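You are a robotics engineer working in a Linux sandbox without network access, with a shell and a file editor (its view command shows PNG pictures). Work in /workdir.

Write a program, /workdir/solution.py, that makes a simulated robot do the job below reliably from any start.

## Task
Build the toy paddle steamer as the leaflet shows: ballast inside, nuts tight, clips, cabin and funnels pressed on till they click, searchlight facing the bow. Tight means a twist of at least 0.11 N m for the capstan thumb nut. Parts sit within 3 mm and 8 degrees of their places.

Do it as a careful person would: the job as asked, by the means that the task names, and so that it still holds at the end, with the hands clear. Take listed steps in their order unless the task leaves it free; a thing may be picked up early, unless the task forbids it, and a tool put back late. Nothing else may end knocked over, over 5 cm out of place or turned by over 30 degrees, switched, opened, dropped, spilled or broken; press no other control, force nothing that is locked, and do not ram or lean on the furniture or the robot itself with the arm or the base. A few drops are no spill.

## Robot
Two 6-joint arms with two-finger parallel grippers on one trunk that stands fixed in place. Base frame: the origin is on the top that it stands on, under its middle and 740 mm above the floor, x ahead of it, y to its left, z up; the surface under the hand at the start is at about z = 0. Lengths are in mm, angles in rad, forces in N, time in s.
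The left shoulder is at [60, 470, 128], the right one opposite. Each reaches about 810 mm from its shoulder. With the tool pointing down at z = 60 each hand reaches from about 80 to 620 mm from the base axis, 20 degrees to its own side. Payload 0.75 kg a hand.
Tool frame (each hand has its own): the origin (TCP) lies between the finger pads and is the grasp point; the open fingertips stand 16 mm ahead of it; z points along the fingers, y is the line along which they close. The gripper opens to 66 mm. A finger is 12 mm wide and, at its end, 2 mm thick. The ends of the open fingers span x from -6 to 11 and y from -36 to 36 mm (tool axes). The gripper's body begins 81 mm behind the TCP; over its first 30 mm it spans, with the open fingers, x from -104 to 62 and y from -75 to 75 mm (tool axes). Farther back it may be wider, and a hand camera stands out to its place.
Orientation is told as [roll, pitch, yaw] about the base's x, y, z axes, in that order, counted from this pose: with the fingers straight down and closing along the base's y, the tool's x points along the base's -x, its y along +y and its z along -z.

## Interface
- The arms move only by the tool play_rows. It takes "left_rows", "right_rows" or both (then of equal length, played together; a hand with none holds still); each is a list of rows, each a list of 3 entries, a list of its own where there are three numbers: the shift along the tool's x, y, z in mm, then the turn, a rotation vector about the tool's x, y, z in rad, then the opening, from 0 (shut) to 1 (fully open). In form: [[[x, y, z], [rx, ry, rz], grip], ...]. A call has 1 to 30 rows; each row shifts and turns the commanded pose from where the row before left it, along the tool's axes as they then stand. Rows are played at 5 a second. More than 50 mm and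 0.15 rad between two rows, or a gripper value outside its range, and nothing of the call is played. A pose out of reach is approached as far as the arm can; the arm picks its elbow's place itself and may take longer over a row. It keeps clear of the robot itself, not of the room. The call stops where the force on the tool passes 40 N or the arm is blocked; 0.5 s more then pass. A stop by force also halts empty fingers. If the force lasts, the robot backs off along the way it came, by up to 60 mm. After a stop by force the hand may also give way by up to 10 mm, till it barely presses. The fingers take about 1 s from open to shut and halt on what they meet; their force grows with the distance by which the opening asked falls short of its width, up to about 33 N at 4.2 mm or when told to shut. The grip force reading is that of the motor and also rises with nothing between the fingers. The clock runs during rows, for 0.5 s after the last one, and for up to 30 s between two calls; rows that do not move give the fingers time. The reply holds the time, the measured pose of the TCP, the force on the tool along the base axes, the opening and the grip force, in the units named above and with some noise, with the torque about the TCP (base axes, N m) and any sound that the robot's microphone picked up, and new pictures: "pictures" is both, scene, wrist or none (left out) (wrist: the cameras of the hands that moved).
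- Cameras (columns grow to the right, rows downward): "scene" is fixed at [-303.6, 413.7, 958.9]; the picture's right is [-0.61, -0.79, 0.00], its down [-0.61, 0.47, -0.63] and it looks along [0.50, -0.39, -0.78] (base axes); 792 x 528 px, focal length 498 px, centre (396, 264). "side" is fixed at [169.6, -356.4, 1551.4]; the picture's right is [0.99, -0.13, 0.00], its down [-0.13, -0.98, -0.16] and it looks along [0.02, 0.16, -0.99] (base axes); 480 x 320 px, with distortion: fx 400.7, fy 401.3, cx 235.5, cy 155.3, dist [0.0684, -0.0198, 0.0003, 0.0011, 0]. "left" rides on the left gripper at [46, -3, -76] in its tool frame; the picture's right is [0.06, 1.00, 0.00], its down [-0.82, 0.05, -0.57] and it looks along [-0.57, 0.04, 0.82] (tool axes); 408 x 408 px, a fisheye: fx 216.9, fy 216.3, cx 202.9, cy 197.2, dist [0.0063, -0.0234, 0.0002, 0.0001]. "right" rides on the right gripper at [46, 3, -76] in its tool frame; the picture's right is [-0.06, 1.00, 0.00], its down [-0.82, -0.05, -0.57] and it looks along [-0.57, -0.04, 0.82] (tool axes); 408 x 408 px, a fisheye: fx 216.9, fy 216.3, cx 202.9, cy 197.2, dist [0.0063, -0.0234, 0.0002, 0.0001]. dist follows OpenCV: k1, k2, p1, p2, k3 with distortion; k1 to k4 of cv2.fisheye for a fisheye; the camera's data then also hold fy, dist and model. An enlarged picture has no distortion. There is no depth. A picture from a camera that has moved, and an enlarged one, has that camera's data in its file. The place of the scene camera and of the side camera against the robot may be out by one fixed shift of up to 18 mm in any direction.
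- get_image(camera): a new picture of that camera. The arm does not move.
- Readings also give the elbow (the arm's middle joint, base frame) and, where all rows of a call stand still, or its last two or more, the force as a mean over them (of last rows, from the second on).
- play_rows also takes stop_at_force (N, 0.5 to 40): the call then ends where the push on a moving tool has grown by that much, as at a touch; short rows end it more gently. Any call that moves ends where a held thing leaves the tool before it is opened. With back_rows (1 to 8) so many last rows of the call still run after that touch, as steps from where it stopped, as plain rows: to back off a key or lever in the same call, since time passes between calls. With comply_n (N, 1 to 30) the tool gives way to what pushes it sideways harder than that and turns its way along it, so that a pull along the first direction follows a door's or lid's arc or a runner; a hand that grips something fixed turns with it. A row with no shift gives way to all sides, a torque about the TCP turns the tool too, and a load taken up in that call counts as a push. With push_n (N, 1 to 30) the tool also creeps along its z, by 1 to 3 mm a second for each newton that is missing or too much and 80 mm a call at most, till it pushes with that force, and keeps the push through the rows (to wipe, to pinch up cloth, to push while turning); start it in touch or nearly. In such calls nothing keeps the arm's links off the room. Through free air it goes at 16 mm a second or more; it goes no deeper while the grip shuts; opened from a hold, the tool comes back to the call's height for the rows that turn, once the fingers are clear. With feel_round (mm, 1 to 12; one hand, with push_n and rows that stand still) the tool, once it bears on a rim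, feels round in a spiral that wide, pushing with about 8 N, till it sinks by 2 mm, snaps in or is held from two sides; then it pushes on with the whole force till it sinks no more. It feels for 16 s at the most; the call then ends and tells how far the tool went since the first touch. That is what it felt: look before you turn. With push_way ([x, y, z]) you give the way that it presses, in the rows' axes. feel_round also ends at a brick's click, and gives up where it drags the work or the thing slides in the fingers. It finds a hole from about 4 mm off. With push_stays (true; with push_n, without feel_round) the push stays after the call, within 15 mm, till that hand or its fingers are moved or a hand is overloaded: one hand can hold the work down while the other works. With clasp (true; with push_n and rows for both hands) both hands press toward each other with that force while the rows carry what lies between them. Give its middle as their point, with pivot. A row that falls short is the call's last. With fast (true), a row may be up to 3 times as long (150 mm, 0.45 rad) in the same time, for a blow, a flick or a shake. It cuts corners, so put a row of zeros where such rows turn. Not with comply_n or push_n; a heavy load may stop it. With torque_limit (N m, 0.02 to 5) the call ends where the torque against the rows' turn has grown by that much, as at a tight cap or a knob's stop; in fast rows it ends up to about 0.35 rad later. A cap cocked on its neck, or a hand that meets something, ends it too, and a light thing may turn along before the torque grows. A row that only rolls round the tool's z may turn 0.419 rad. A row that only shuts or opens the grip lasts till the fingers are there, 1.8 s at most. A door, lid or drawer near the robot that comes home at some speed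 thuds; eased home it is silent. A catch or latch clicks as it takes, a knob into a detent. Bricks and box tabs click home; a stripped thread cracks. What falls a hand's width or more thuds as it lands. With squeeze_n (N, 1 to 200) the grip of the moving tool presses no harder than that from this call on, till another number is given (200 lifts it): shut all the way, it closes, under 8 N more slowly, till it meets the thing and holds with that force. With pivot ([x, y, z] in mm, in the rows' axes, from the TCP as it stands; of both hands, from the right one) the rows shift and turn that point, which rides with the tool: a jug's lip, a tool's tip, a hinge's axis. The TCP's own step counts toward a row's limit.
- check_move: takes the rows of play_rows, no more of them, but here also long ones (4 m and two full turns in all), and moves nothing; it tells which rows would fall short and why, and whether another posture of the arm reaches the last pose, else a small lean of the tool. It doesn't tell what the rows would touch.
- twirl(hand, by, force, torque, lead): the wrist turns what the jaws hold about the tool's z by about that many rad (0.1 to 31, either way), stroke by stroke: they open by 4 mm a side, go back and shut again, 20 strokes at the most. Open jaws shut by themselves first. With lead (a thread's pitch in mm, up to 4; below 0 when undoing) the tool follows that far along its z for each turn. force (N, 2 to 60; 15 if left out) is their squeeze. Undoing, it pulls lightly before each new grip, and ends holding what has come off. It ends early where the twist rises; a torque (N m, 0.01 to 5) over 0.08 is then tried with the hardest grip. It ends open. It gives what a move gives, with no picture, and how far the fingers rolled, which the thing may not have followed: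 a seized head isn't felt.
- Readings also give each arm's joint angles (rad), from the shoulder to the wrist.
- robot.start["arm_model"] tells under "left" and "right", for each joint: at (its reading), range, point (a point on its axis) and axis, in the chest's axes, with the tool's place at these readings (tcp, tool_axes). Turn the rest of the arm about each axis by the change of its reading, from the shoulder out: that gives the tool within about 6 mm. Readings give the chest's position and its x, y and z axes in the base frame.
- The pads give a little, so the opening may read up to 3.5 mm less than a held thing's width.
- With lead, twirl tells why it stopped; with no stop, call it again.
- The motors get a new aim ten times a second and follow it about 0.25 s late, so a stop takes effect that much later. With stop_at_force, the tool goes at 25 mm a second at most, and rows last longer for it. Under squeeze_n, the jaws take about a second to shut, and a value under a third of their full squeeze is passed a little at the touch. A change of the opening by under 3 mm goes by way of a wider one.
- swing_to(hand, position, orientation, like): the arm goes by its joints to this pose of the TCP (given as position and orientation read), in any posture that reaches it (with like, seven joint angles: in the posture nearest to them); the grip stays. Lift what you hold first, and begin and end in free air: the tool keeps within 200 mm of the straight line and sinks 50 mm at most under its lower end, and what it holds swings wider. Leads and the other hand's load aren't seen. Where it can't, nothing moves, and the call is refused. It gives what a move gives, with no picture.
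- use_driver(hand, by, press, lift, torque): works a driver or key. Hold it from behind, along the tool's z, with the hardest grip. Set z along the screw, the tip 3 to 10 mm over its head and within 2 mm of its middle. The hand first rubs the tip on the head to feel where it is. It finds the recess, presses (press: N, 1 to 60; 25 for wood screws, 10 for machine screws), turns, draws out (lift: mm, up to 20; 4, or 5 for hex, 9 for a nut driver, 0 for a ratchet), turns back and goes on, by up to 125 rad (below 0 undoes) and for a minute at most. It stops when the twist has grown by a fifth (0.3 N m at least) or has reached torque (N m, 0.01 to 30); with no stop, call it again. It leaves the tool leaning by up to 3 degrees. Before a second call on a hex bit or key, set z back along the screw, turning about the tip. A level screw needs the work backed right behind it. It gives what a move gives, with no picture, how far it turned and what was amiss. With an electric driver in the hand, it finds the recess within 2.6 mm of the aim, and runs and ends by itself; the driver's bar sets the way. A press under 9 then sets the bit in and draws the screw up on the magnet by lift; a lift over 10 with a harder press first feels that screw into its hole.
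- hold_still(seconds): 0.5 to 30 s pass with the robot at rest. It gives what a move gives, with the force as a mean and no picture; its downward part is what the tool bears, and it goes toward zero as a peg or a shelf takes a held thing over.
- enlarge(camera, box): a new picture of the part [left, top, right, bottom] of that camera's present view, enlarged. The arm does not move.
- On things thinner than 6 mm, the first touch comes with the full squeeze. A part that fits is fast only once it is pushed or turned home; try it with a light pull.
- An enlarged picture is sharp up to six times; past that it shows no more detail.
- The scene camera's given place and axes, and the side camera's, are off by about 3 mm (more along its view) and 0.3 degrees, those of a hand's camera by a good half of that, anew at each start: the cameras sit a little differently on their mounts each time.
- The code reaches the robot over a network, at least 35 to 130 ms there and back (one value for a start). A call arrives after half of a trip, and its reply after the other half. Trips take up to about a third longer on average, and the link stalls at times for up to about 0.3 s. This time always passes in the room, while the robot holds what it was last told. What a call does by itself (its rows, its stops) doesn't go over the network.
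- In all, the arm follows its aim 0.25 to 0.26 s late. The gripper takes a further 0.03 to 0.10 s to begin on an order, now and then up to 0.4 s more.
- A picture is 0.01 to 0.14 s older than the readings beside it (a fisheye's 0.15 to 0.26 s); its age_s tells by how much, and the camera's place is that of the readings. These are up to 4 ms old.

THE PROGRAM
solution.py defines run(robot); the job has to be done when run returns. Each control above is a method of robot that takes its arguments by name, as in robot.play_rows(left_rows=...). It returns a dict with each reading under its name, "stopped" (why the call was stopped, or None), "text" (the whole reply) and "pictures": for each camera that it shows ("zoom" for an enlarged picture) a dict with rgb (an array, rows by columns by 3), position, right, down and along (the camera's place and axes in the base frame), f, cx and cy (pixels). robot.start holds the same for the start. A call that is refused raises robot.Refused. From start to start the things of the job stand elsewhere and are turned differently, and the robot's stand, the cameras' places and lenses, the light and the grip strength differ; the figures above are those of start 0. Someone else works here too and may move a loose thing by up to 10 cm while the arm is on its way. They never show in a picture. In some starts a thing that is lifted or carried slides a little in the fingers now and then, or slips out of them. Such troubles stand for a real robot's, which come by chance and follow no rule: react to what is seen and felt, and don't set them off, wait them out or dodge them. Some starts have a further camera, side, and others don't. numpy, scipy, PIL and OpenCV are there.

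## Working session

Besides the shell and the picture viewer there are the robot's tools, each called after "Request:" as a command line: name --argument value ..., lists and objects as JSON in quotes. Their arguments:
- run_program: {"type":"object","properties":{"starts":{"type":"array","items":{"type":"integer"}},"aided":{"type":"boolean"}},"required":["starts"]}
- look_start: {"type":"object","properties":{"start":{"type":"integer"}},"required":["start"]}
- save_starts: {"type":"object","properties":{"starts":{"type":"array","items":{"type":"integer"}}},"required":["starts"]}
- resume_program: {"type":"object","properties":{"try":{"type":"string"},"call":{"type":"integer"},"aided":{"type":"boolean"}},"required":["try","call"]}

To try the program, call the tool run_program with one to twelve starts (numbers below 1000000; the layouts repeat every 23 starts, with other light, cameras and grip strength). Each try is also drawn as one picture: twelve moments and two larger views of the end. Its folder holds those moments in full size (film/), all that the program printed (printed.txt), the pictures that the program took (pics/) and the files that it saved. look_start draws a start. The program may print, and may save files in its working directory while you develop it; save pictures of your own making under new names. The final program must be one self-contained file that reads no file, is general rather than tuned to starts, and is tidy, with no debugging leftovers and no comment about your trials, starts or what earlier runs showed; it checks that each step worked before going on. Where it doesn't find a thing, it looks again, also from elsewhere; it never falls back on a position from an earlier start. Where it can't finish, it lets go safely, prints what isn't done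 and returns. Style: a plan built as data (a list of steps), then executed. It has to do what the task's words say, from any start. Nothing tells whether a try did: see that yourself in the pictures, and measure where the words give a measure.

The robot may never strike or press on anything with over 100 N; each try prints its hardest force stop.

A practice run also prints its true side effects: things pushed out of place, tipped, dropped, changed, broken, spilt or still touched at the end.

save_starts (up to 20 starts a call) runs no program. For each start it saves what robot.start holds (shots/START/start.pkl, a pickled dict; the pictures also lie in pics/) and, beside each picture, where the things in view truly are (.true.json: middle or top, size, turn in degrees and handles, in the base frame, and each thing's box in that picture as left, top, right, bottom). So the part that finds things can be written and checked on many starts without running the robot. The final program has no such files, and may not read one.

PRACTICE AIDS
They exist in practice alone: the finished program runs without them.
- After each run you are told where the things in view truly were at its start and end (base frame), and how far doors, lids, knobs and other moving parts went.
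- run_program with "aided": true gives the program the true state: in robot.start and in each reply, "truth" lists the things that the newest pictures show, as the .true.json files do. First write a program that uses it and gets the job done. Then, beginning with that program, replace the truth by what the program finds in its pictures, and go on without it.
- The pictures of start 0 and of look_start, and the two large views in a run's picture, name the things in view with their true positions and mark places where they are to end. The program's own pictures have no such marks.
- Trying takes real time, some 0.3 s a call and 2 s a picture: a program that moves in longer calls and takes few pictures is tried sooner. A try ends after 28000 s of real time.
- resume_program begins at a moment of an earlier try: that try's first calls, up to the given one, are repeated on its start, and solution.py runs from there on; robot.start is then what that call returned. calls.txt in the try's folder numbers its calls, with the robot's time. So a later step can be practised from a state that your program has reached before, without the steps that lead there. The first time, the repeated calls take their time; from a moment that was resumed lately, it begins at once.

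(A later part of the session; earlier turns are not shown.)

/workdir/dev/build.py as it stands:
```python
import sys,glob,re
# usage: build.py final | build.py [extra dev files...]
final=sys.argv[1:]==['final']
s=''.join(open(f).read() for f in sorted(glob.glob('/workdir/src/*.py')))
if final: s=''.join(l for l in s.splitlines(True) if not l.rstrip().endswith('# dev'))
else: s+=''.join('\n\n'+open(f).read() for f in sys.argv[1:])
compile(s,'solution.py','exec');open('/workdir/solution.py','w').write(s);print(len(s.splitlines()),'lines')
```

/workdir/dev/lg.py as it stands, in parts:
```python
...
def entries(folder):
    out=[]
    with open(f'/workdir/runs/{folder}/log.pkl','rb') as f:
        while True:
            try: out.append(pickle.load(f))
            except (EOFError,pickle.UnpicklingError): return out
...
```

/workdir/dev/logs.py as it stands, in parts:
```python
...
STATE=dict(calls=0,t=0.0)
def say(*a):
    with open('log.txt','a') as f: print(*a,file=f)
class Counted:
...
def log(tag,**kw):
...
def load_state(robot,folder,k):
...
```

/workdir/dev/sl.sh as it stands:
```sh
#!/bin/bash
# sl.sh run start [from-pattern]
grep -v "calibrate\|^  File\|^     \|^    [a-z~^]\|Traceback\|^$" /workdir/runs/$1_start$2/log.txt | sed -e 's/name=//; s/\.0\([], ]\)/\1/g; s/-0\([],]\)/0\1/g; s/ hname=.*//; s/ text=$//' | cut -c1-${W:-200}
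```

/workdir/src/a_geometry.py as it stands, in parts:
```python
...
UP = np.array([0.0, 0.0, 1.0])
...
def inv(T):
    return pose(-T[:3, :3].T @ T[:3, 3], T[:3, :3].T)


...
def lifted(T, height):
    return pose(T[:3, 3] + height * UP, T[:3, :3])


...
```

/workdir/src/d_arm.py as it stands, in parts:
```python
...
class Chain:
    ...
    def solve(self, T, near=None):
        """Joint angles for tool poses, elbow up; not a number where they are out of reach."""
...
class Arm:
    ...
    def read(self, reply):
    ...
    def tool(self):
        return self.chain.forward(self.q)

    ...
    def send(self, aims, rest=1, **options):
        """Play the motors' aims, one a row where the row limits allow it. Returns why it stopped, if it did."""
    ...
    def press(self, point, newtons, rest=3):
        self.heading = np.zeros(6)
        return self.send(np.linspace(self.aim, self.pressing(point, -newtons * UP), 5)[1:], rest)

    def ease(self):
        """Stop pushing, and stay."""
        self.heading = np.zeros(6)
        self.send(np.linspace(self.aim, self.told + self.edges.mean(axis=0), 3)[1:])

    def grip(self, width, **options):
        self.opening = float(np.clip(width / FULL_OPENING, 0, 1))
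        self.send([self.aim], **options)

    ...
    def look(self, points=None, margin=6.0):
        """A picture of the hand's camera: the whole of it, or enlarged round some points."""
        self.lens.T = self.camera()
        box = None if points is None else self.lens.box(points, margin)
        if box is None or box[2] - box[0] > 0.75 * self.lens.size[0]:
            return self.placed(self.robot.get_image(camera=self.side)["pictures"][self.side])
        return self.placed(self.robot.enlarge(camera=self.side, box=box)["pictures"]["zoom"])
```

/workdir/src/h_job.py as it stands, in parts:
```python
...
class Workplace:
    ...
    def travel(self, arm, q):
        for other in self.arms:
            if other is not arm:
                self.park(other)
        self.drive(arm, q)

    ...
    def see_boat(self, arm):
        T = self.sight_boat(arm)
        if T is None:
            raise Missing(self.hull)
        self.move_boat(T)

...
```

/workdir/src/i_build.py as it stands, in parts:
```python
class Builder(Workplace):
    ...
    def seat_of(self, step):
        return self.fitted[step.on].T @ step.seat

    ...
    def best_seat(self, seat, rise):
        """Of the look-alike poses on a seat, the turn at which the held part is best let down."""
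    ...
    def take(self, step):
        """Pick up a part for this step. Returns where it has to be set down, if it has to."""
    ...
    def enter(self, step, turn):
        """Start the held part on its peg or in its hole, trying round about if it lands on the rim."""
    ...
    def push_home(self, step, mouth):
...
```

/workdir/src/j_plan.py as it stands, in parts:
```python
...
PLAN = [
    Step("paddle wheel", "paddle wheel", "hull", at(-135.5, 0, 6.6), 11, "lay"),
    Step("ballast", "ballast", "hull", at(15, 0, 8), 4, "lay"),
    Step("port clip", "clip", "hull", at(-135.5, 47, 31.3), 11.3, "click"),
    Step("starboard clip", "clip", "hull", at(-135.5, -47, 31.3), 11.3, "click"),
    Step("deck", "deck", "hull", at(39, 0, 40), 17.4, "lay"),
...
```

Request:
run_program --starts '[0,1,4,5,6]'

```text
start 0: the program ran to its end; ended at 461 s after 280 calls; force stops 0; side effects: boat deck is still touched; picture: runs/014_start0/film.png
truly, at the start (base frame, mm): toy boat hull middle [275.0, -75.0, 29.0], turned -90.0 degrees; ballast weight middle [410.0, 42.0, 8.0], turned 124.0 degrees; paddle wheel middle [270.0, 329.0, 33.0], turned 33.0 degrees; boat deck middle [390.0, 263.0, 15.0], turned -90.0 degrees; life ring middle [200.0, -317.0, 15.0], turned -90.0 degrees; life ring middle [200.0, -381.0, 15.0], turned -90.0 degrees; wheelhouse middle [400.0, -594.0, 14.0], turned -145.0 degrees; wheelhouse roof middle [249.0, -512.0, 15.0], turned 83.0 degrees; searchlight middle [131.0, -44.0, 16.0], turned 170.0 degrees; funnel crown middle [522.0, -451.0, 7.0], turned -162.0 degrees; funnel crown middle [383.0, -176.0, 7.0], turned -23.0 degrees; mast middle [340.0, -509.0, 56.0], turned -90.0 degrees; lookout basket middle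 [540.0, -507.0, 7.0], turned 8.0 degrees; pennant middle [279.0, -422.0, 13.0], turned 176.0 degrees; bearing clip middle [297.0, 175.0, 12.0], turned 65.0 degrees; bearing clip middle [72.0, 133.0, 8.0], turned -103.0 degrees
truly, at the end (base frame, mm): toy boat hull middle [275.0, -72.0, 29.0], turned -90.0 degrees; ballast weight middle [275.0, -87.0, 16.0], turned 90.0 degrees; paddle wheel middle [275.0, 62.0, 36.0], turned -90.0 degrees; boat deck middle [275.0, -114.0, 95.0], turned -89.0 degrees; life ring middle [200.0, -317.0, 15.0], turned -90.0 degrees; life ring middle [200.0, -381.0, 15.0], turned -90.0 degrees; wheelhouse middle [400.0, -594.0, 14.0], turned -145.0 degrees; wheelhouse roof middle [249.0, -512.0, 15.0], turned 83.0 degrees; searchlight middle [131.0, -44.0, 16.0], turned 170.0 degrees; funnel crown middle [522.0, -451.0, 7.0], turned -162.0 degrees; funnel crown middle [383.0, -176.0, 7.0], turned -23.0 degrees; mast middle [340.0, -509.0, 56.0], turned -90.0 degrees; lookout basket middle [540.0, -507.0, 7.0], turned 8.0 degrees; pennant middle [279.0, -422.0, 13.0], turned 176.0 degrees; bearing clip middle [322.0, 63.0, 40.0], turned 91.0 degrees; bearing clip middle [228.0, 63.0, 40.0], turned -87.0 degrees
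FAILED Trouble('the deck does not go on') (1881, 'enter')
cpu 26 mem 299

start 1: the program ran to its end; ended at 501 s after 300 calls; force stops 1, the hardest at 42 N; side effects: none; picture: runs/014_start1/film.png
truly, at the start (base frame, mm): toy boat hull middle [318.0, 21.0, 29.0], turned -89.0 degrees; ballast weight middle [264.0, 302.0, 12.0], turned 160.0 degrees; paddle wheel middle [116.0, 178.0, 29.0], turned -149.0 degrees; boat deck middle [440.0, 363.0, 15.0], turned -90.0 degrees; life ring middle [250.0, -217.0, 15.0], turned -90.0 degrees; life ring middle [250.0, -281.0, 15.0], turned -90.0 degrees; wheelhouse middle [427.0, -112.0, 14.0], turned -125.0 degrees; wheelhouse roof middle [456.0, -389.0, 15.0], turned -54.0 degrees; searchlight middle [560.0, -273.0, 16.0], turned 15.0 degrees; funnel crown middle [428.0, 19.0, 7.0], turned 174.0 degrees; funnel crown middle [147.0, -117.0, 7.0], turned -54.0 degrees; mast middle [390.0, -409.0, 56.0], turned -90.0 degrees; lookout basket middle [559.0, -428.0, 7.0], turned -95.0 degrees; pennant middle [86.0, -217.0, 9.0], turned -82.0 degrees; bearing clip middle [112.0, -18.0, 8.0], turned -36.0 degrees; bearing clip middle [577.0, 306.0, 8.0], turned -71.0 degrees
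truly, at the end (base frame, mm): toy boat hull middle [315.0, 20.0, 29.0], turned -88.0 degrees; paddle wheel middle [311.0, 155.0, 36.0], turned -88.0 degrees; boat deck middle [315.0, -19.0, 51.0], turned -88.0 degrees; life ring middle [250.0, -217.0, 15.0], turned -90.0 degrees; life ring middle [347.0, 91.0, 48.0], turned 137.0 degrees; wheelhouse middle [427.0, -112.0, 14.0], turned -125.0 degrees; wheelhouse roof middle [456.0, -389.0, 15.0], turned -54.0 degrees; searchlight middle [560.0, -273.0, 16.0], turned 15.0 degrees; funnel crown middle [428.0, 19.0, 7.0], turned 174.0 degrees; funnel crown middle [147.0, -117.0, 7.0], turned -54.0 degrees; mast middle [390.0, -409.0, 56.0], turned -90.0 degrees; lookout basket middle [559.0, -428.0, 7.0], turned -95.0 degrees; pennant middle [86.0, -217.0, 9.0], turned -82.0 degrees; bearing clip middle [260.0, 153.0, 40.0], turned 91.0 degrees; bearing clip middle [357.0, 157.0, 40.0], turned -87.0 degrees; capstan thumb nut middle [573.0, 404.0, 14.0], turned -90.0 degrees
FAILED Missing('the hull is not where it was') (1690, 'see_boat')
cpu 26 mem 271

start 4: the program ran to its end; ended at 819 s after 395 calls; force stops 0; side effects: none; picture: runs/014_start4/film.png
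truly, at the start (base frame, mm): toy boat hull middle [269.0, -32.0, 29.0], turned -89.0 degrees; ballast weight middle [113.0, 257.0, 8.0], turned -174.0 degrees; paddle wheel middle [237.0, 388.0, 33.0], turned -90.0 degrees; boat deck middle [390.0, 313.0, 15.0], turned -90.0 degrees; life ring middle [200.0, -267.0, 15.0], turned -90.0 degrees; life ring middle [200.0, -331.0, 15.0], turned -90.0 degrees; wheelhouse middle [581.0, -370.0, 14.0], turned 54.0 degrees; wheelhouse roof middle [32.0, -313.0, 11.0], turned -4.0 degrees; searchlight middle [483.0, -415.0, 16.0], turned -70.0 degrees; funnel crown middle [430.0, -405.0, 11.0], turned -65.0 degrees; funnel crown middle [599.0, -306.0, 7.0], turned -24.0 degrees; mast middle [340.0, -459.0, 56.0], turned -90.0 degrees; lookout basket middle [140.0, -174.0, 7.0], turned 146.0 degrees; pennant middle [258.0, -538.0, 9.0], turned 118.0 degrees; bearing clip middle [270.0, 307.0, 12.0], turned -12.0 degrees; bearing clip middle [398.0, -106.0, 8.0], turned -40.0 degrees
truly, at the end (base frame, mm): toy boat hull middle [278.0, -35.0, 29.0], turned -84.0 degrees; ballast weight middle [279.0, -50.0, 16.0], turned 96.0 degrees; paddle wheel middle [264.0, 99.0, 36.0], turned -84.0 degrees; boat deck middle [282.0, -73.0, 51.0], turned -84.0 degrees; life ring middle [306.0, 39.0, 48.0], turned 130.0 degrees; life ring middle [237.0, 31.0, 48.0], turned -37.0 degrees; wheelhouse middle [581.0, -370.0, 14.0], turned 54.0 degrees; wheelhouse roof middle [32.0, -313.0, 11.0], turned -4.0 degrees; searchlight middle [483.0, -415.0, 16.0], turned -70.0 degrees; funnel crown middle [430.0, -405.0, 11.0], turned -65.0 degrees; funnel crown middle [599.0, -306.0, 7.0], turned -24.0 degrees; mast middle [340.0, -459.0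, 56.0], turned -90.0 degrees; lookout basket middle [140.0, -174.0, 7.0], turned 146.0 degrees; pennant middle [258.0, -538.0, 9.0], turned 118.0 degrees; bearing clip middle [311.0, 104.0, 40.0], turned 95.0 degrees; bearing clip middle [217.0, 94.0, 40.0], turned -84.0 degrees
FAILED Missing('the hull is not where it was') (1690, 'see_boat')
cpu 30 mem 242

start 5: the program ran to its end; ended at 1244 s after 728 calls; force stops 0; side effects: none; picture: runs/014_start5/film.png
truly, at the start (base frame, mm): toy boat hull middle [325.0, -25.0, 29.0], turned -90.0 degrees; ballast weight middle [337.0, 271.0, 12.0], turned -88.0 degrees; paddle wheel middle [48.0, 215.0, 29.0], turned -88.0 degrees; boat deck middle [425.0, 330.0, 15.0], turned -88.0 degrees; life ring middle [250.0, -267.0, 15.0], turned -90.0 degrees; life ring middle [250.0, -331.0, 15.0], turned -90.0 degrees; wheelhouse middle [466.0, -120.0, 14.0], turned -164.0 degrees; wheelhouse roof middle [626.0, -360.0, 11.0], turned 108.0 degrees; searchlight middle [288.0, -435.0, 20.0], turned 83.0 degrees; funnel crown middle [361.0, -528.0, 7.0], turned -90.0 degrees; funnel crown middle [462.0, -63.0, 7.0], turned -66.0 degrees; mast middle [390.0, -459.0, 56.0], turned -90.0 degrees; lookout basket middle [638.0, -267.0, 7.0], turned -85.0 degrees; pennant middle [268.0, -544.0, 9.0], turned -163.0 degrees; bearing clip middle [430.0, 81.0, 8.0], turned -21.0 degrees; bearing clip middle [189.0, 50.0, 8.0], turned 112.0 degrees
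truly, at the end (base frame, mm): toy boat hull middle [316.0, -35.0, 29.0], turned -91.0 degrees; ballast weight middle [316.0, -50.0, 16.0], turned -91.0 degrees; paddle wheel middle [318.0, 100.0, 36.0], turned -91.0 degrees; boat deck middle [316.0, -75.0, 51.0], turned -91.0 degrees; life ring middle [353.0, 34.0, 48.0], turned -48.0 degrees; life ring middle [283.0, 35.0, 48.0], turned -14.0 degrees; wheelhouse middle [317.0, -17.0, 92.0], turned 179.0 degrees; wheelhouse roof middle [318.0, -17.0, 111.0], turned -91.0 degrees; searchlight middle [318.0, -17.0, 127.0], turned 179.0 degrees; funnel crown middle [298.0, -81.0, 151.0], turned -78.0 degrees; funnel crown middle [332.0, -82.0, 151.0], turned 23.0 degrees; mast middle [314.0, -182.0, 96.0], turned -48.0 degrees; lookout basket middle [314.0, -182.0, 101.0], turned 84.0 degrees; pennant middle [305.0, -190.0, 134.0], turned 44.0 degrees; bearing clip middle [365.0, 99.0, 40.0], turned 89.0 degrees; bearing clip middle [271.0, 100.0, 40.0], turned -90.0 degrees
cpu 40 mem 265

start 6: the program ran to its end; ended at 54 s after 31 calls; force stops 0; side effects: none; picture: runs/014_start6/film.png
truly, at the start (base frame, mm): toy boat hull middle [325.0, 25.0, 29.0], turned -90.0 degrees; ballast weight middle [176.0, 140.0, 8.0], turned -60.0 degrees; paddle wheel middle [264.0, 437.0, 33.0], turned 88.0 degrees; boat deck middle [440.0, 363.0, 15.0], turned -90.0 degrees; life ring middle [250.0, -217.0, 15.0], turned -90.0 degrees; life ring middle [250.0, -281.0, 15.0], turned -90.0 degrees; wheelhouse middle [453.0, -505.0, 14.0], turned -32.0 degrees; wheelhouse roof middle [391.0, -334.0, 15.0], turned 5.0 degrees; searchlight middle [267.0, -387.0, 20.0], turned 132.0 degrees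; funnel crown middle [71.0, -201.0, 7.0], turned -84.0 degrees; funnel crown middle [227.0, 8.0, 7.0], turned -119.0 degrees; mast middle [390.0, -409.0, 56.0], turned -90.0 degrees; lookout basket middle [118.0, -322.0, 7.0], turned -89.0 degrees; pennant middle [578.0, -249.0, 9.0], turned -13.0 degrees; bearing clip middle [355.0, 320.0, 12.0], turned -178.0 degrees; bearing clip middle [411.0, 188.0, 8.0], turned 53.0 degrees
truly, at the end (base frame, mm): toy boat hull middle [325.0, 25.0, 29.0], turned -90.0 degrees; ballast weight middle [176.0, 140.0, 8.0], turned -60.0 degrees; paddle wheel middle [264.0, 437.0, 33.0], turned 88.0 degrees; boat deck middle [440.0, 363.0, 15.0], turned -90.0 degrees; life ring middle [250.0, -217.0, 15.0], turned -90.0 degrees; life ring middle [250.0, -281.0, 15.0], turned -90.0 degrees; wheelhouse middle [453.0, -505.0, 14.0], turned -32.0 degrees; wheelhouse roof middle [391.0, -334.0, 15.0], turned 5.0 degrees; searchlight middle [267.0, -387.0, 20.0], turned 132.0 degrees; funnel crown middle [71.0, -201.0, 7.0], turned -84.0 degrees; funnel crown middle [227.0, 8.0, 7.0], turned -119.0 degrees; mast middle [390.0, -409.0, 56.0], turned -90.0 degrees; lookout basket middle [118.0, -322.0, 7.0], turned -89.0 degrees; pennant middle [578.0, -249.0, 9.0], turned -13.0 degrees; bearing clip middle [355.0, 320.0, 12.0], turned -178.0 degrees; bearing clip middle [411.0, 188.0, 8.0], turned 53.0 degrees
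FAILED Trouble("the left hand's camera does not make out the hull") (1576, 'calibrate')
cpu 6 mem 219
```

```bash
cd /workdir; mkdir -p bak; tar czf bak/src_014.tgz src dev; dev/sl.sh 014 5 | sed -n '/step 4/,$p' | grep " dip \| seat \|press\|twirl\|TEXT\|STOP\|== step\| grip " | sed 's/^#\([0-9]*\) t[0-9]* c[0-9]*/#\1/; s/ force=.*heard/ heard/; s/ shift=.*//' | cut -c1-130
```

```text
== step 4 deck call 182 t 313 cpu 22
#84 grip deck width=46 miss=[0.01,0.19,0.25,0,0,0]
#91 dip deck aside=[0,0] miss=[-0.15,-0.44,-5.15,-0.09,0.08,0.03]
#92 press newtons=1.5 left=0.19 heard=
#94 seat deck support=0.83 seen=303 miss=[-0.38,0.25,-0.4,0.24,-0.27,0.14]
== step 5 port life ring call 215 t 362 cpu 23
#98 grip life ring width=26.9 miss=[-0.96,-0.09,0.08,0,0,0]
#105 dip life ring aside=[0,0] miss=[-1.8,-0.4,-9.05,-0.93,1.16,0.08]
#106 press newtons=1.5 left=2.65 heard=
#108 seat life ring support=1.02 seen=303 miss=[-0.28,-0.58,1.72,0.31,0.48,0.4]
== step 6 starboard life ring call 248 t 409 cpu 24
#112 grip life ring width=26.2 miss=[0.27,0.18,-0.03,0,0,0]
#119 dip life ring aside=[0,0] miss=[-1.13,-0.51,-7.28,-1.27,0.72,-0.06]
#120 press newtons=1.5 left=2.66 heard=
#122 seat life ring support=1.01 seen=309 miss=[-0.14,-0.14,2.31,1.06,-0.04,1.36]
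== step 7 stern nut call 277 t 449 cpu 25
#126 grip nut width=22.6 miss=[0.07,0.25,0.73,0,0,0]
#133 dip nut aside=[0,0] miss=[-1.28,0.1,-6.24,0.84,0.49,-0.2]
#134 press newtons=1.5 left=7.15 heard=
   STOPPED twirl the arm has no room for the strokes [('left_position', [317.4, 44.6, 87.9]), ('left_force', [1.5, -3, 0.3]), ('le
#135 twirl text=time_s: 540.7
#137 seat nut support=0.89 seen=251 miss=[-1.41,-0.52,9.26,-1.72,11.79,0.82]
== step 8 bow nut call 311 t 546 cpu 26
#141 grip nut width=22.1 miss=[0.11,0.38,0.08,0,0,0]
#147 grip nut width=22.1 miss=[0.07,0.85,0.26,0,-0.01,0]
#154 dip nut aside=[0,0] miss=[-1.67,0.54,-5.4,-0.74,0.57,-0.42]
#155 press newtons=1.5 left=8.1 heard=
#156 twirl text=time_s: 679.0
   STOPPED twirl the grip shut on nothing [('right_position', [317.6, -108.2, 70.2]), ('right_force', [1.7, 3.7, 2.1]), ('right_jo
#157 twirl text=time_s: 722.1
stopped: the grip shut on nothing z=74.43
#159 seat nut support=0.46 seen=235 miss=[-6.66,-2.96,-3.14,-1.9,22.56,-0.43]
== step 9 cabin call 361 t 728 cpu 29
#165 grip cabin width=52.8 miss=[0.19,0.6,-0.48,0,0,0]
#172 dip cabin aside=[0,0] miss=[0.11,-0.12,-7.52,-0.87,0.15,0.07]
   TEXT heard: snap
#173 press newtons=3 left=1.28 heard: snap
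#175 seat cabin support=0.88 seen=350 miss=[-0.1,0.2,0.47,0.78,0.46,0.31]
== step 10 port funnel call 392 t 771 cpu 30
#179 grip funnel width=16.6 miss=[-0.36,0.73,1.24,0,0,0]
   TEXT heard: snap
#186 dip funnel aside=[0,0] miss=[-1.06,-0.16,-7.44,-0.59,1.05,-0.04]
#187 press newtons=3 left=4.72 heard: snap
#189 seat funnel support=0.97 seen=313 miss=[-0.78,-0.74,6.58,0.13,-0.77,-0.74]
== step 11 starboard funnel call 427 t 819 cpu 31
#193 grip funnel width=16.4 miss=[2.43,-0.3,1.17,0,0,-0.01]
   TEXT heard: snap
#200 dip funnel aside=[0,0] miss=[-0.54,-0.05,-8.6,-1.46,1.17,0.03]
#201 press newtons=3 left=3.59 heard: snap
#203 seat funnel support=0.95 seen=311 miss=[-0.67,-0.31,6.01,-0.07,-0.95,-2.09]
== step 12 wheelhouse call 461 t 865 cpu 32
#209 grip wheelhouse width=34.8 miss=[-0.14,0.02,-0.76,0.01,0,0]
#216 dip wheelhouse aside=[0,0] miss=[-0.05,0.01,-6.46,-1.47,-0.09,-0.08]
#217 press newtons=1.5 left=1.64 heard=
#219 seat wheelhouse support=0.78 seen=301 miss=[0.82,0.41,1.44,0.72,2.2,0.95]
== step 13 port crown call 492 t 908 cpu 33
#223 grip crown width=22.3 miss=[-0.55,0.14,-0.8,0,0,0]
#230 dip crown aside=[0,0] miss=[0.52,-0.14,-8.53,-1.14,0.8,-0.03]
#231 press newtons=1.5 left=-0.03 heard=
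#233 seat crown support=0.96 seen=270 miss=[-0.54,-0.04,2.6,-0.98,0.39,-0.45]
== step 14 starboard crown call 523 t 948 cpu 34
#237 grip crown width=22.2 miss=[0.91,0.05,0.36,0,0,0.01]
#244 dip crown aside=[0,0] miss=[0.39,-0.12,-7.61,-0.61,0.43,0]
#245 press newtons=1.5 left=0.79 heard=
#247 seat crown support=0.98 seen=267 miss=[-1.12,1.08,2.93,-0.38,0.59,0.18]
== step 15 roof call 552 t 989 cpu 35
#251 grip roof width=43.1 miss=[0.33,0.92,0.79,0,0,0]
#258 dip roof aside=[0,0] miss=[0.66,-0.77,-5.2,-1.28,0.88,-0.12]
#259 press newtons=1.5 left=1.7 heard=
#261 seat roof support=0.95 seen=235 miss=[0.47,0.42,0.78,0.47,0.09,0.04]
== step 16 mast call 586 t 1038 cpu 36
   TEXT heard: pop
#267 grip mast width=10.6 miss=[-0.07,0.62,-0.26,0,0,0]
#274 dip mast aside=[0,0] miss=[-0.57,-0.07,-11.53,-0.83,1.45,-0.15]
#275 press newtons=1.5 left=-0.8 heard=
#277 seat mast support=1 seen=249 miss=[1.25,-0.36,-2.78,0.09,-0.83,-0.88]
== step 17 searchlight call 617 t 1080 cpu 37
#281 grip searchlight width=20 miss=[-0.38,-0.7,0.8,0,0,0]
#288 dip searchlight aside=[0,0] miss=[-0.05,-0.84,-3.27,-0.83,0.8,0.23]
#292 dip searchlight aside=[0.9,0] miss=[0.53,-0.35,-5.66,-1.73,0.45,0.03]
   TEXT heard: snap
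#293 press newtons=1.5 left=2.31 heard: snap
#295 seat searchlight support=0.96 seen=231 miss=[-0.76,-0.09,6.17,-0.32,0.17,-0.25]
== step 18 basket call 663 t 1142 cpu 38
#299 grip basket width=23.1 miss=[0.54,1.44,3.05,0,0,0]
#306 dip basket aside=[0,0] miss=[-0.09,0.1,-9.51,-1.77,1.48,0.01]
#307 press newtons=1.5 left=0.5 heard=
#309 seat basket support=0.99 seen=309 miss=[-0.58,0.84,-0.7,-0.54,-0.25,0.52]
== step 19 pennant call 696 t 1194 cpu 39
#313 grip pennant width=11.3 miss=[-0.86,-0.14,-0.46,0,0,0]
#320 dip pennant aside=[0,0] miss=[0.52,-0.35,-11.87,-2.39,2.15,-0.26]
#321 press newtons=1.5 left=-0.92 heard=
#323 seat pennant support=0.97 seen=298 miss=[-1.59,-0.43,2.74,0.44,-1.65,0.04]
== step 20  call 728 t 1244 cpu 40
```

```bash
cd /workdir; python3 -c "
import cv2;a=cv2.imread('runs/014_start5/film.png');cv2.imwrite('pics/m.png',a[600:])"
```

```text
(no output)
```

View /workdir/pics/m.png

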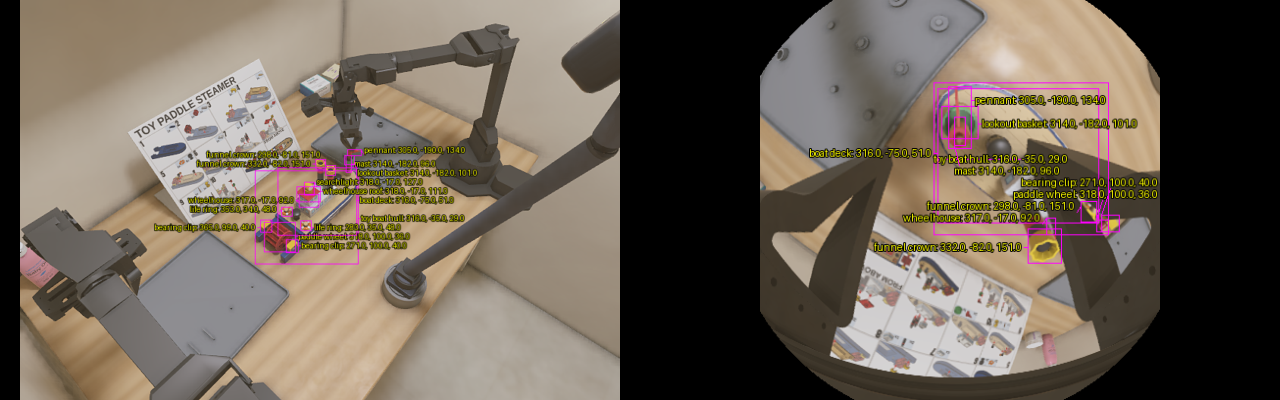

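```bash
cd /workdir; python3 dev/lg.py 014_start5 280 291 295 312 319 323 125 132 135 156 157 159; grep -A12 "twirl text" runs/014_start5/log.txt | grep -v "^left_\|^right_\|^chest\|^#1[356][6-9] [tb]" | grep -v " boat \| seat \|plan\|locate" | cut -c1-250 | head -20
```

```text
#135 t541 c305 twirl text=time_s: 540.7
--
--Traceback (most recent call last):
  File "/workdir/dev/lg.py", line 35, in <module>
    cols=min(n,{4:2 if W<1300 else 4,5:3,6:3,9:3}.get(n,4));tag,kw=cache[folder][int(a)];im=picture(tag,kw,min(W//cols,1600 if tag=='scene' else 800),lines=lines)
                                                                                            ~~~~~~~^^^^^^^^^^^^^^^^^^^^^^^^^^^^^^^^^^^^^^^^^^^^^^^^^^^^^^^^^^^^^^^
  File "/workdir/dev/lg.py", line 11, in picture
    v=view_of(kw);k=size/v.size[0]
  File "/workdir/dev/lg.py", line 9, in view_of
    v=View.__new__(View);d=dict(kw['view']);v.rgb=cv2.imdecode(d.pop('jpg'),1)[...,::-1].copy();v.fingers=list(zip(FINGERS,d.pop('fingerT')));v.__dict__.update(d);v.cache={};return v
                                ~~^^^^^^^^
KeyError: 'view'
```

View /workdir/pics/m.png

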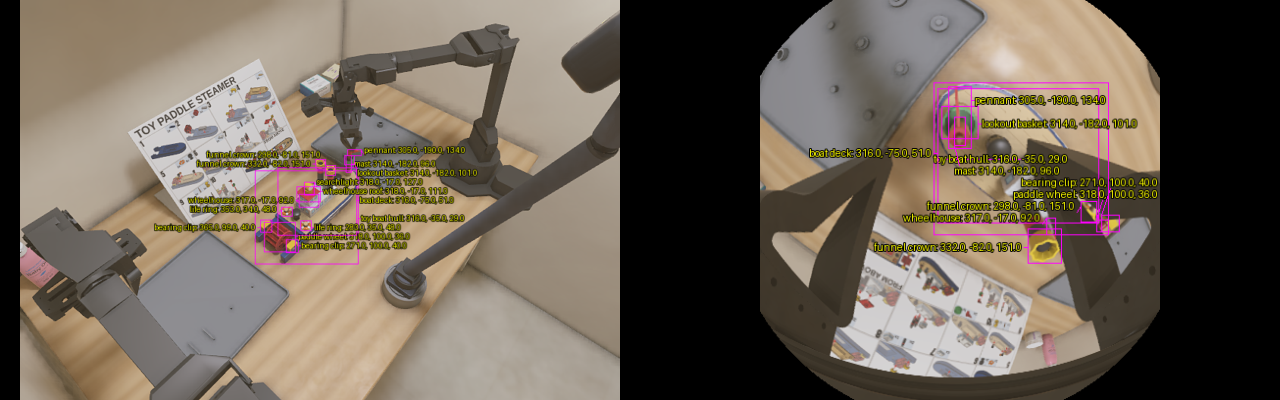

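```bash
cd /workdir; sed -i "s/tag,kw=cache\[folder\]\[int(a)\];/a=max(i for i in range(int(a)+1) if 'view' in cache[folder][i][1]);tag,kw=cache[folder][a];/" dev/lg.py; python3 dev/lg.py 014_start5 280 291 295 312 319 323 125 132 135 156 157 159; python3 - <<'E'
exec(open('/workdir/dev/lg.py').read().split("if __name__")[0])
for t,kw in entries('014_start5'):
    if t=='twirl': print([l for l in kw['text'].splitlines() if not l.startswith(('left_','right_','chest')) or 'width' in l],kw['z'])
E
```

```text
['time_s: 540.7', 'left_gripper_width: 22.7', 'right_gripper_width: 66.0', 'fingers rolled: 5.236', 'strokes: 7', 'stopped: the arm has no room for the strokes'] 89.11616148762633
['time_s: 679.0', 'left_gripper_width: 41.1', 'right_gripper_width: 66.0', 'fingers rolled: 4.538', 'strokes: 4'] 75.0110687806469
['time_s: 722.1', 'left_gripper_width: 41.1', 'right_gripper_width: 0.0', 'fingers rolled: 2.81', 'strokes: 2', 'stopped: the grip shut on nothing'] 74.42513359639656
```

View /workdir/pics/m.png

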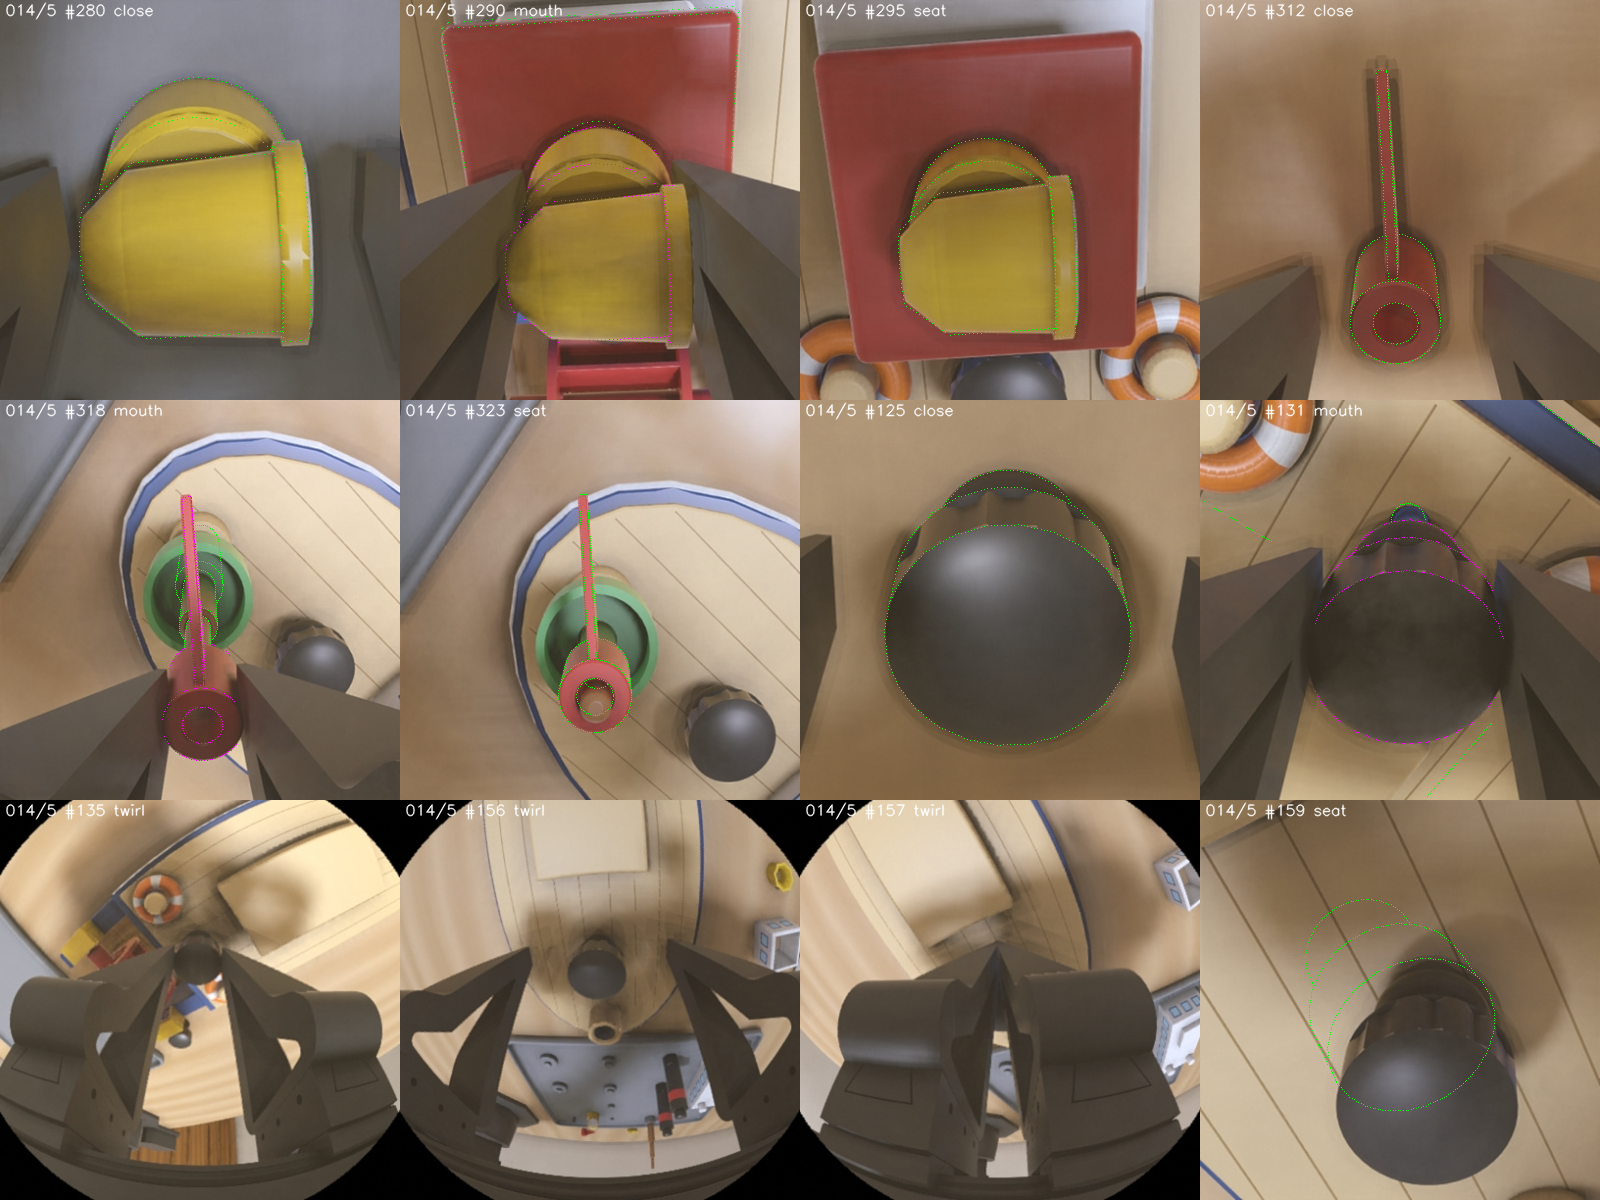

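```bash
cd /workdir; cat > dev/run15.py <<'E'
@guarded
def run(robot):
    job=load_state(Counted(robot),'/workdir/runs/014_start5',7);step=PLAN[7]
    job.take(step);arm=job.holder;thing=job.held
    turn=job.best_seat(job.seat_of(step),step.depth+25)
    job.travel(arm,arm.chain.solve(lifted(job.seat_of(step)@turn,step.depth+25)@inv(job.in_hand)));job.see_boat(arm)
    mouth=job.enter(step,turn);job.push_home(step,mouth)
    def truth():
        r=job.robot.enlarge(camera=arm.side,box=[100,60,308,268])
        return [(t['name'][:8],t['centre'],t['foot_top_z'],t['yaw']) for t in r['truth'] if 'nut' in t['name'] or 'hull' in t['name']]
    def note(tag): say(tag,f"c{STATE['calls']} q6={arm.told[5]:.3f} lag={(arm.aim[5]-arm.told[5])*1000:.0f}",arm.tool[:3,3].round(1),'F',arm.force,'w',arm.width,arm.heard)
    note('start');say(truth())
    arm.grip(0,squeeze_n=10)
    for stroke in range(7):
        tight=False
        while arm.aim[5]<2.5:
            arm.send([arm.aim+[0,0,0,0,0,.4]],rest=2);note('roll')
            if arm.aim[5]-arm.told[5]>.03: tight=True;break
        say(truth())
        if tight: break
        arm.ease();arm.grip(33);arm.send([np.r_[arm.aim[:5],-2.7]],rest=2);note('back')
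        log('nut',view=arm.look(job.seat_of(step)[None,:3,3]+15*UP,25));arm.grip(0);note('grip');arm.press(arm.tool[:3,3],1.5);note('press')
E
python3 dev/build.py dev/logs.py dev/run15.py
```

```text
2053 lines
```

Request:
resume_program --try "014_start5" --call 277 --aided true

```text
start 5: the program ran to its end; ended at 548 s after 80 calls; force stops 0; side effects: boat deck is still touched; boat capstan is still touched; picture: runs/015_start5/film.png
truly, at the start (base frame, mm): toy boat hull middle [325.0, -25.0, 29.0], turned -90.0 degrees; ballast weight middle [337.0, 271.0, 12.0], turned -88.0 degrees; paddle wheel middle [48.0, 215.0, 29.0], turned -88.0 degrees; boat deck middle [425.0, 330.0, 15.0], turned -88.0 degrees; life ring middle [250.0, -267.0, 15.0], turned -90.0 degrees; life ring middle [250.0, -331.0, 15.0], turned -90.0 degrees; wheelhouse middle [466.0, -120.0, 14.0], turned -164.0 degrees; wheelhouse roof middle [626.0, -360.0, 11.0], turned 108.0 degrees; searchlight middle [288.0, -435.0, 20.0], turned 83.0 degrees; funnel crown middle [361.0, -528.0, 7.0], turned -90.0 degrees; funnel crown middle [462.0, -63.0, 7.0], turned -66.0 degrees; mast middle [390.0, -459.0, 56.0], turned -90.0 degrees; lookout basket middle [638.0, -267.0, 7.0], turned -85.0 degrees; pennant middle [268.0, -544.0, 9.0], turned -163.0 degrees; bearing clip middle [430.0, 81.0, 8.0], turned -21.0 degrees; bearing clip middle [189.0, 50.0, 8.0], turned 112.0 degrees
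truly, at the end (base frame, mm): toy boat hull middle [319.0, -20.0, 29.0], turned -90.0 degrees; ballast weight middle [320.0, -36.0, 16.0], turned -90.0 degrees; paddle wheel middle [319.0, 114.0, 36.0], turned -90.0 degrees; boat deck middle [319.0, -59.0, 51.0], turned -90.0 degrees; life ring middle [354.0, 50.0, 48.0], turned -48.0 degrees; life ring middle [284.0, 49.0, 48.0], turned -12.0 degrees; wheelhouse middle [466.0, -120.0, 14.0], turned -164.0 degrees; wheelhouse roof middle [626.0, -360.0, 11.0], turned 108.0 degrees; searchlight middle [288.0, -435.0, 20.0], turned 83.0 degrees; funnel crown middle [361.0, -528.0, 7.0], turned -90.0 degrees; funnel crown middle [462.0, -63.0, 7.0], turned -66.0 degrees; mast middle [390.0, -459.0, 56.0], turned -90.0 degrees; lookout basket middle [638.0, -267.0, 7.0], turned -85.0 degrees; pennant middle [268.0, -544.0, 9.0], turned -163.0 degrees; bearing clip middle [366.0, 115.0, 40.0], turned 90.0 degrees; bearing clip middle [272.0, 114.0, 40.0], turned -89.0 degrees
cpu 3 mem 167
```

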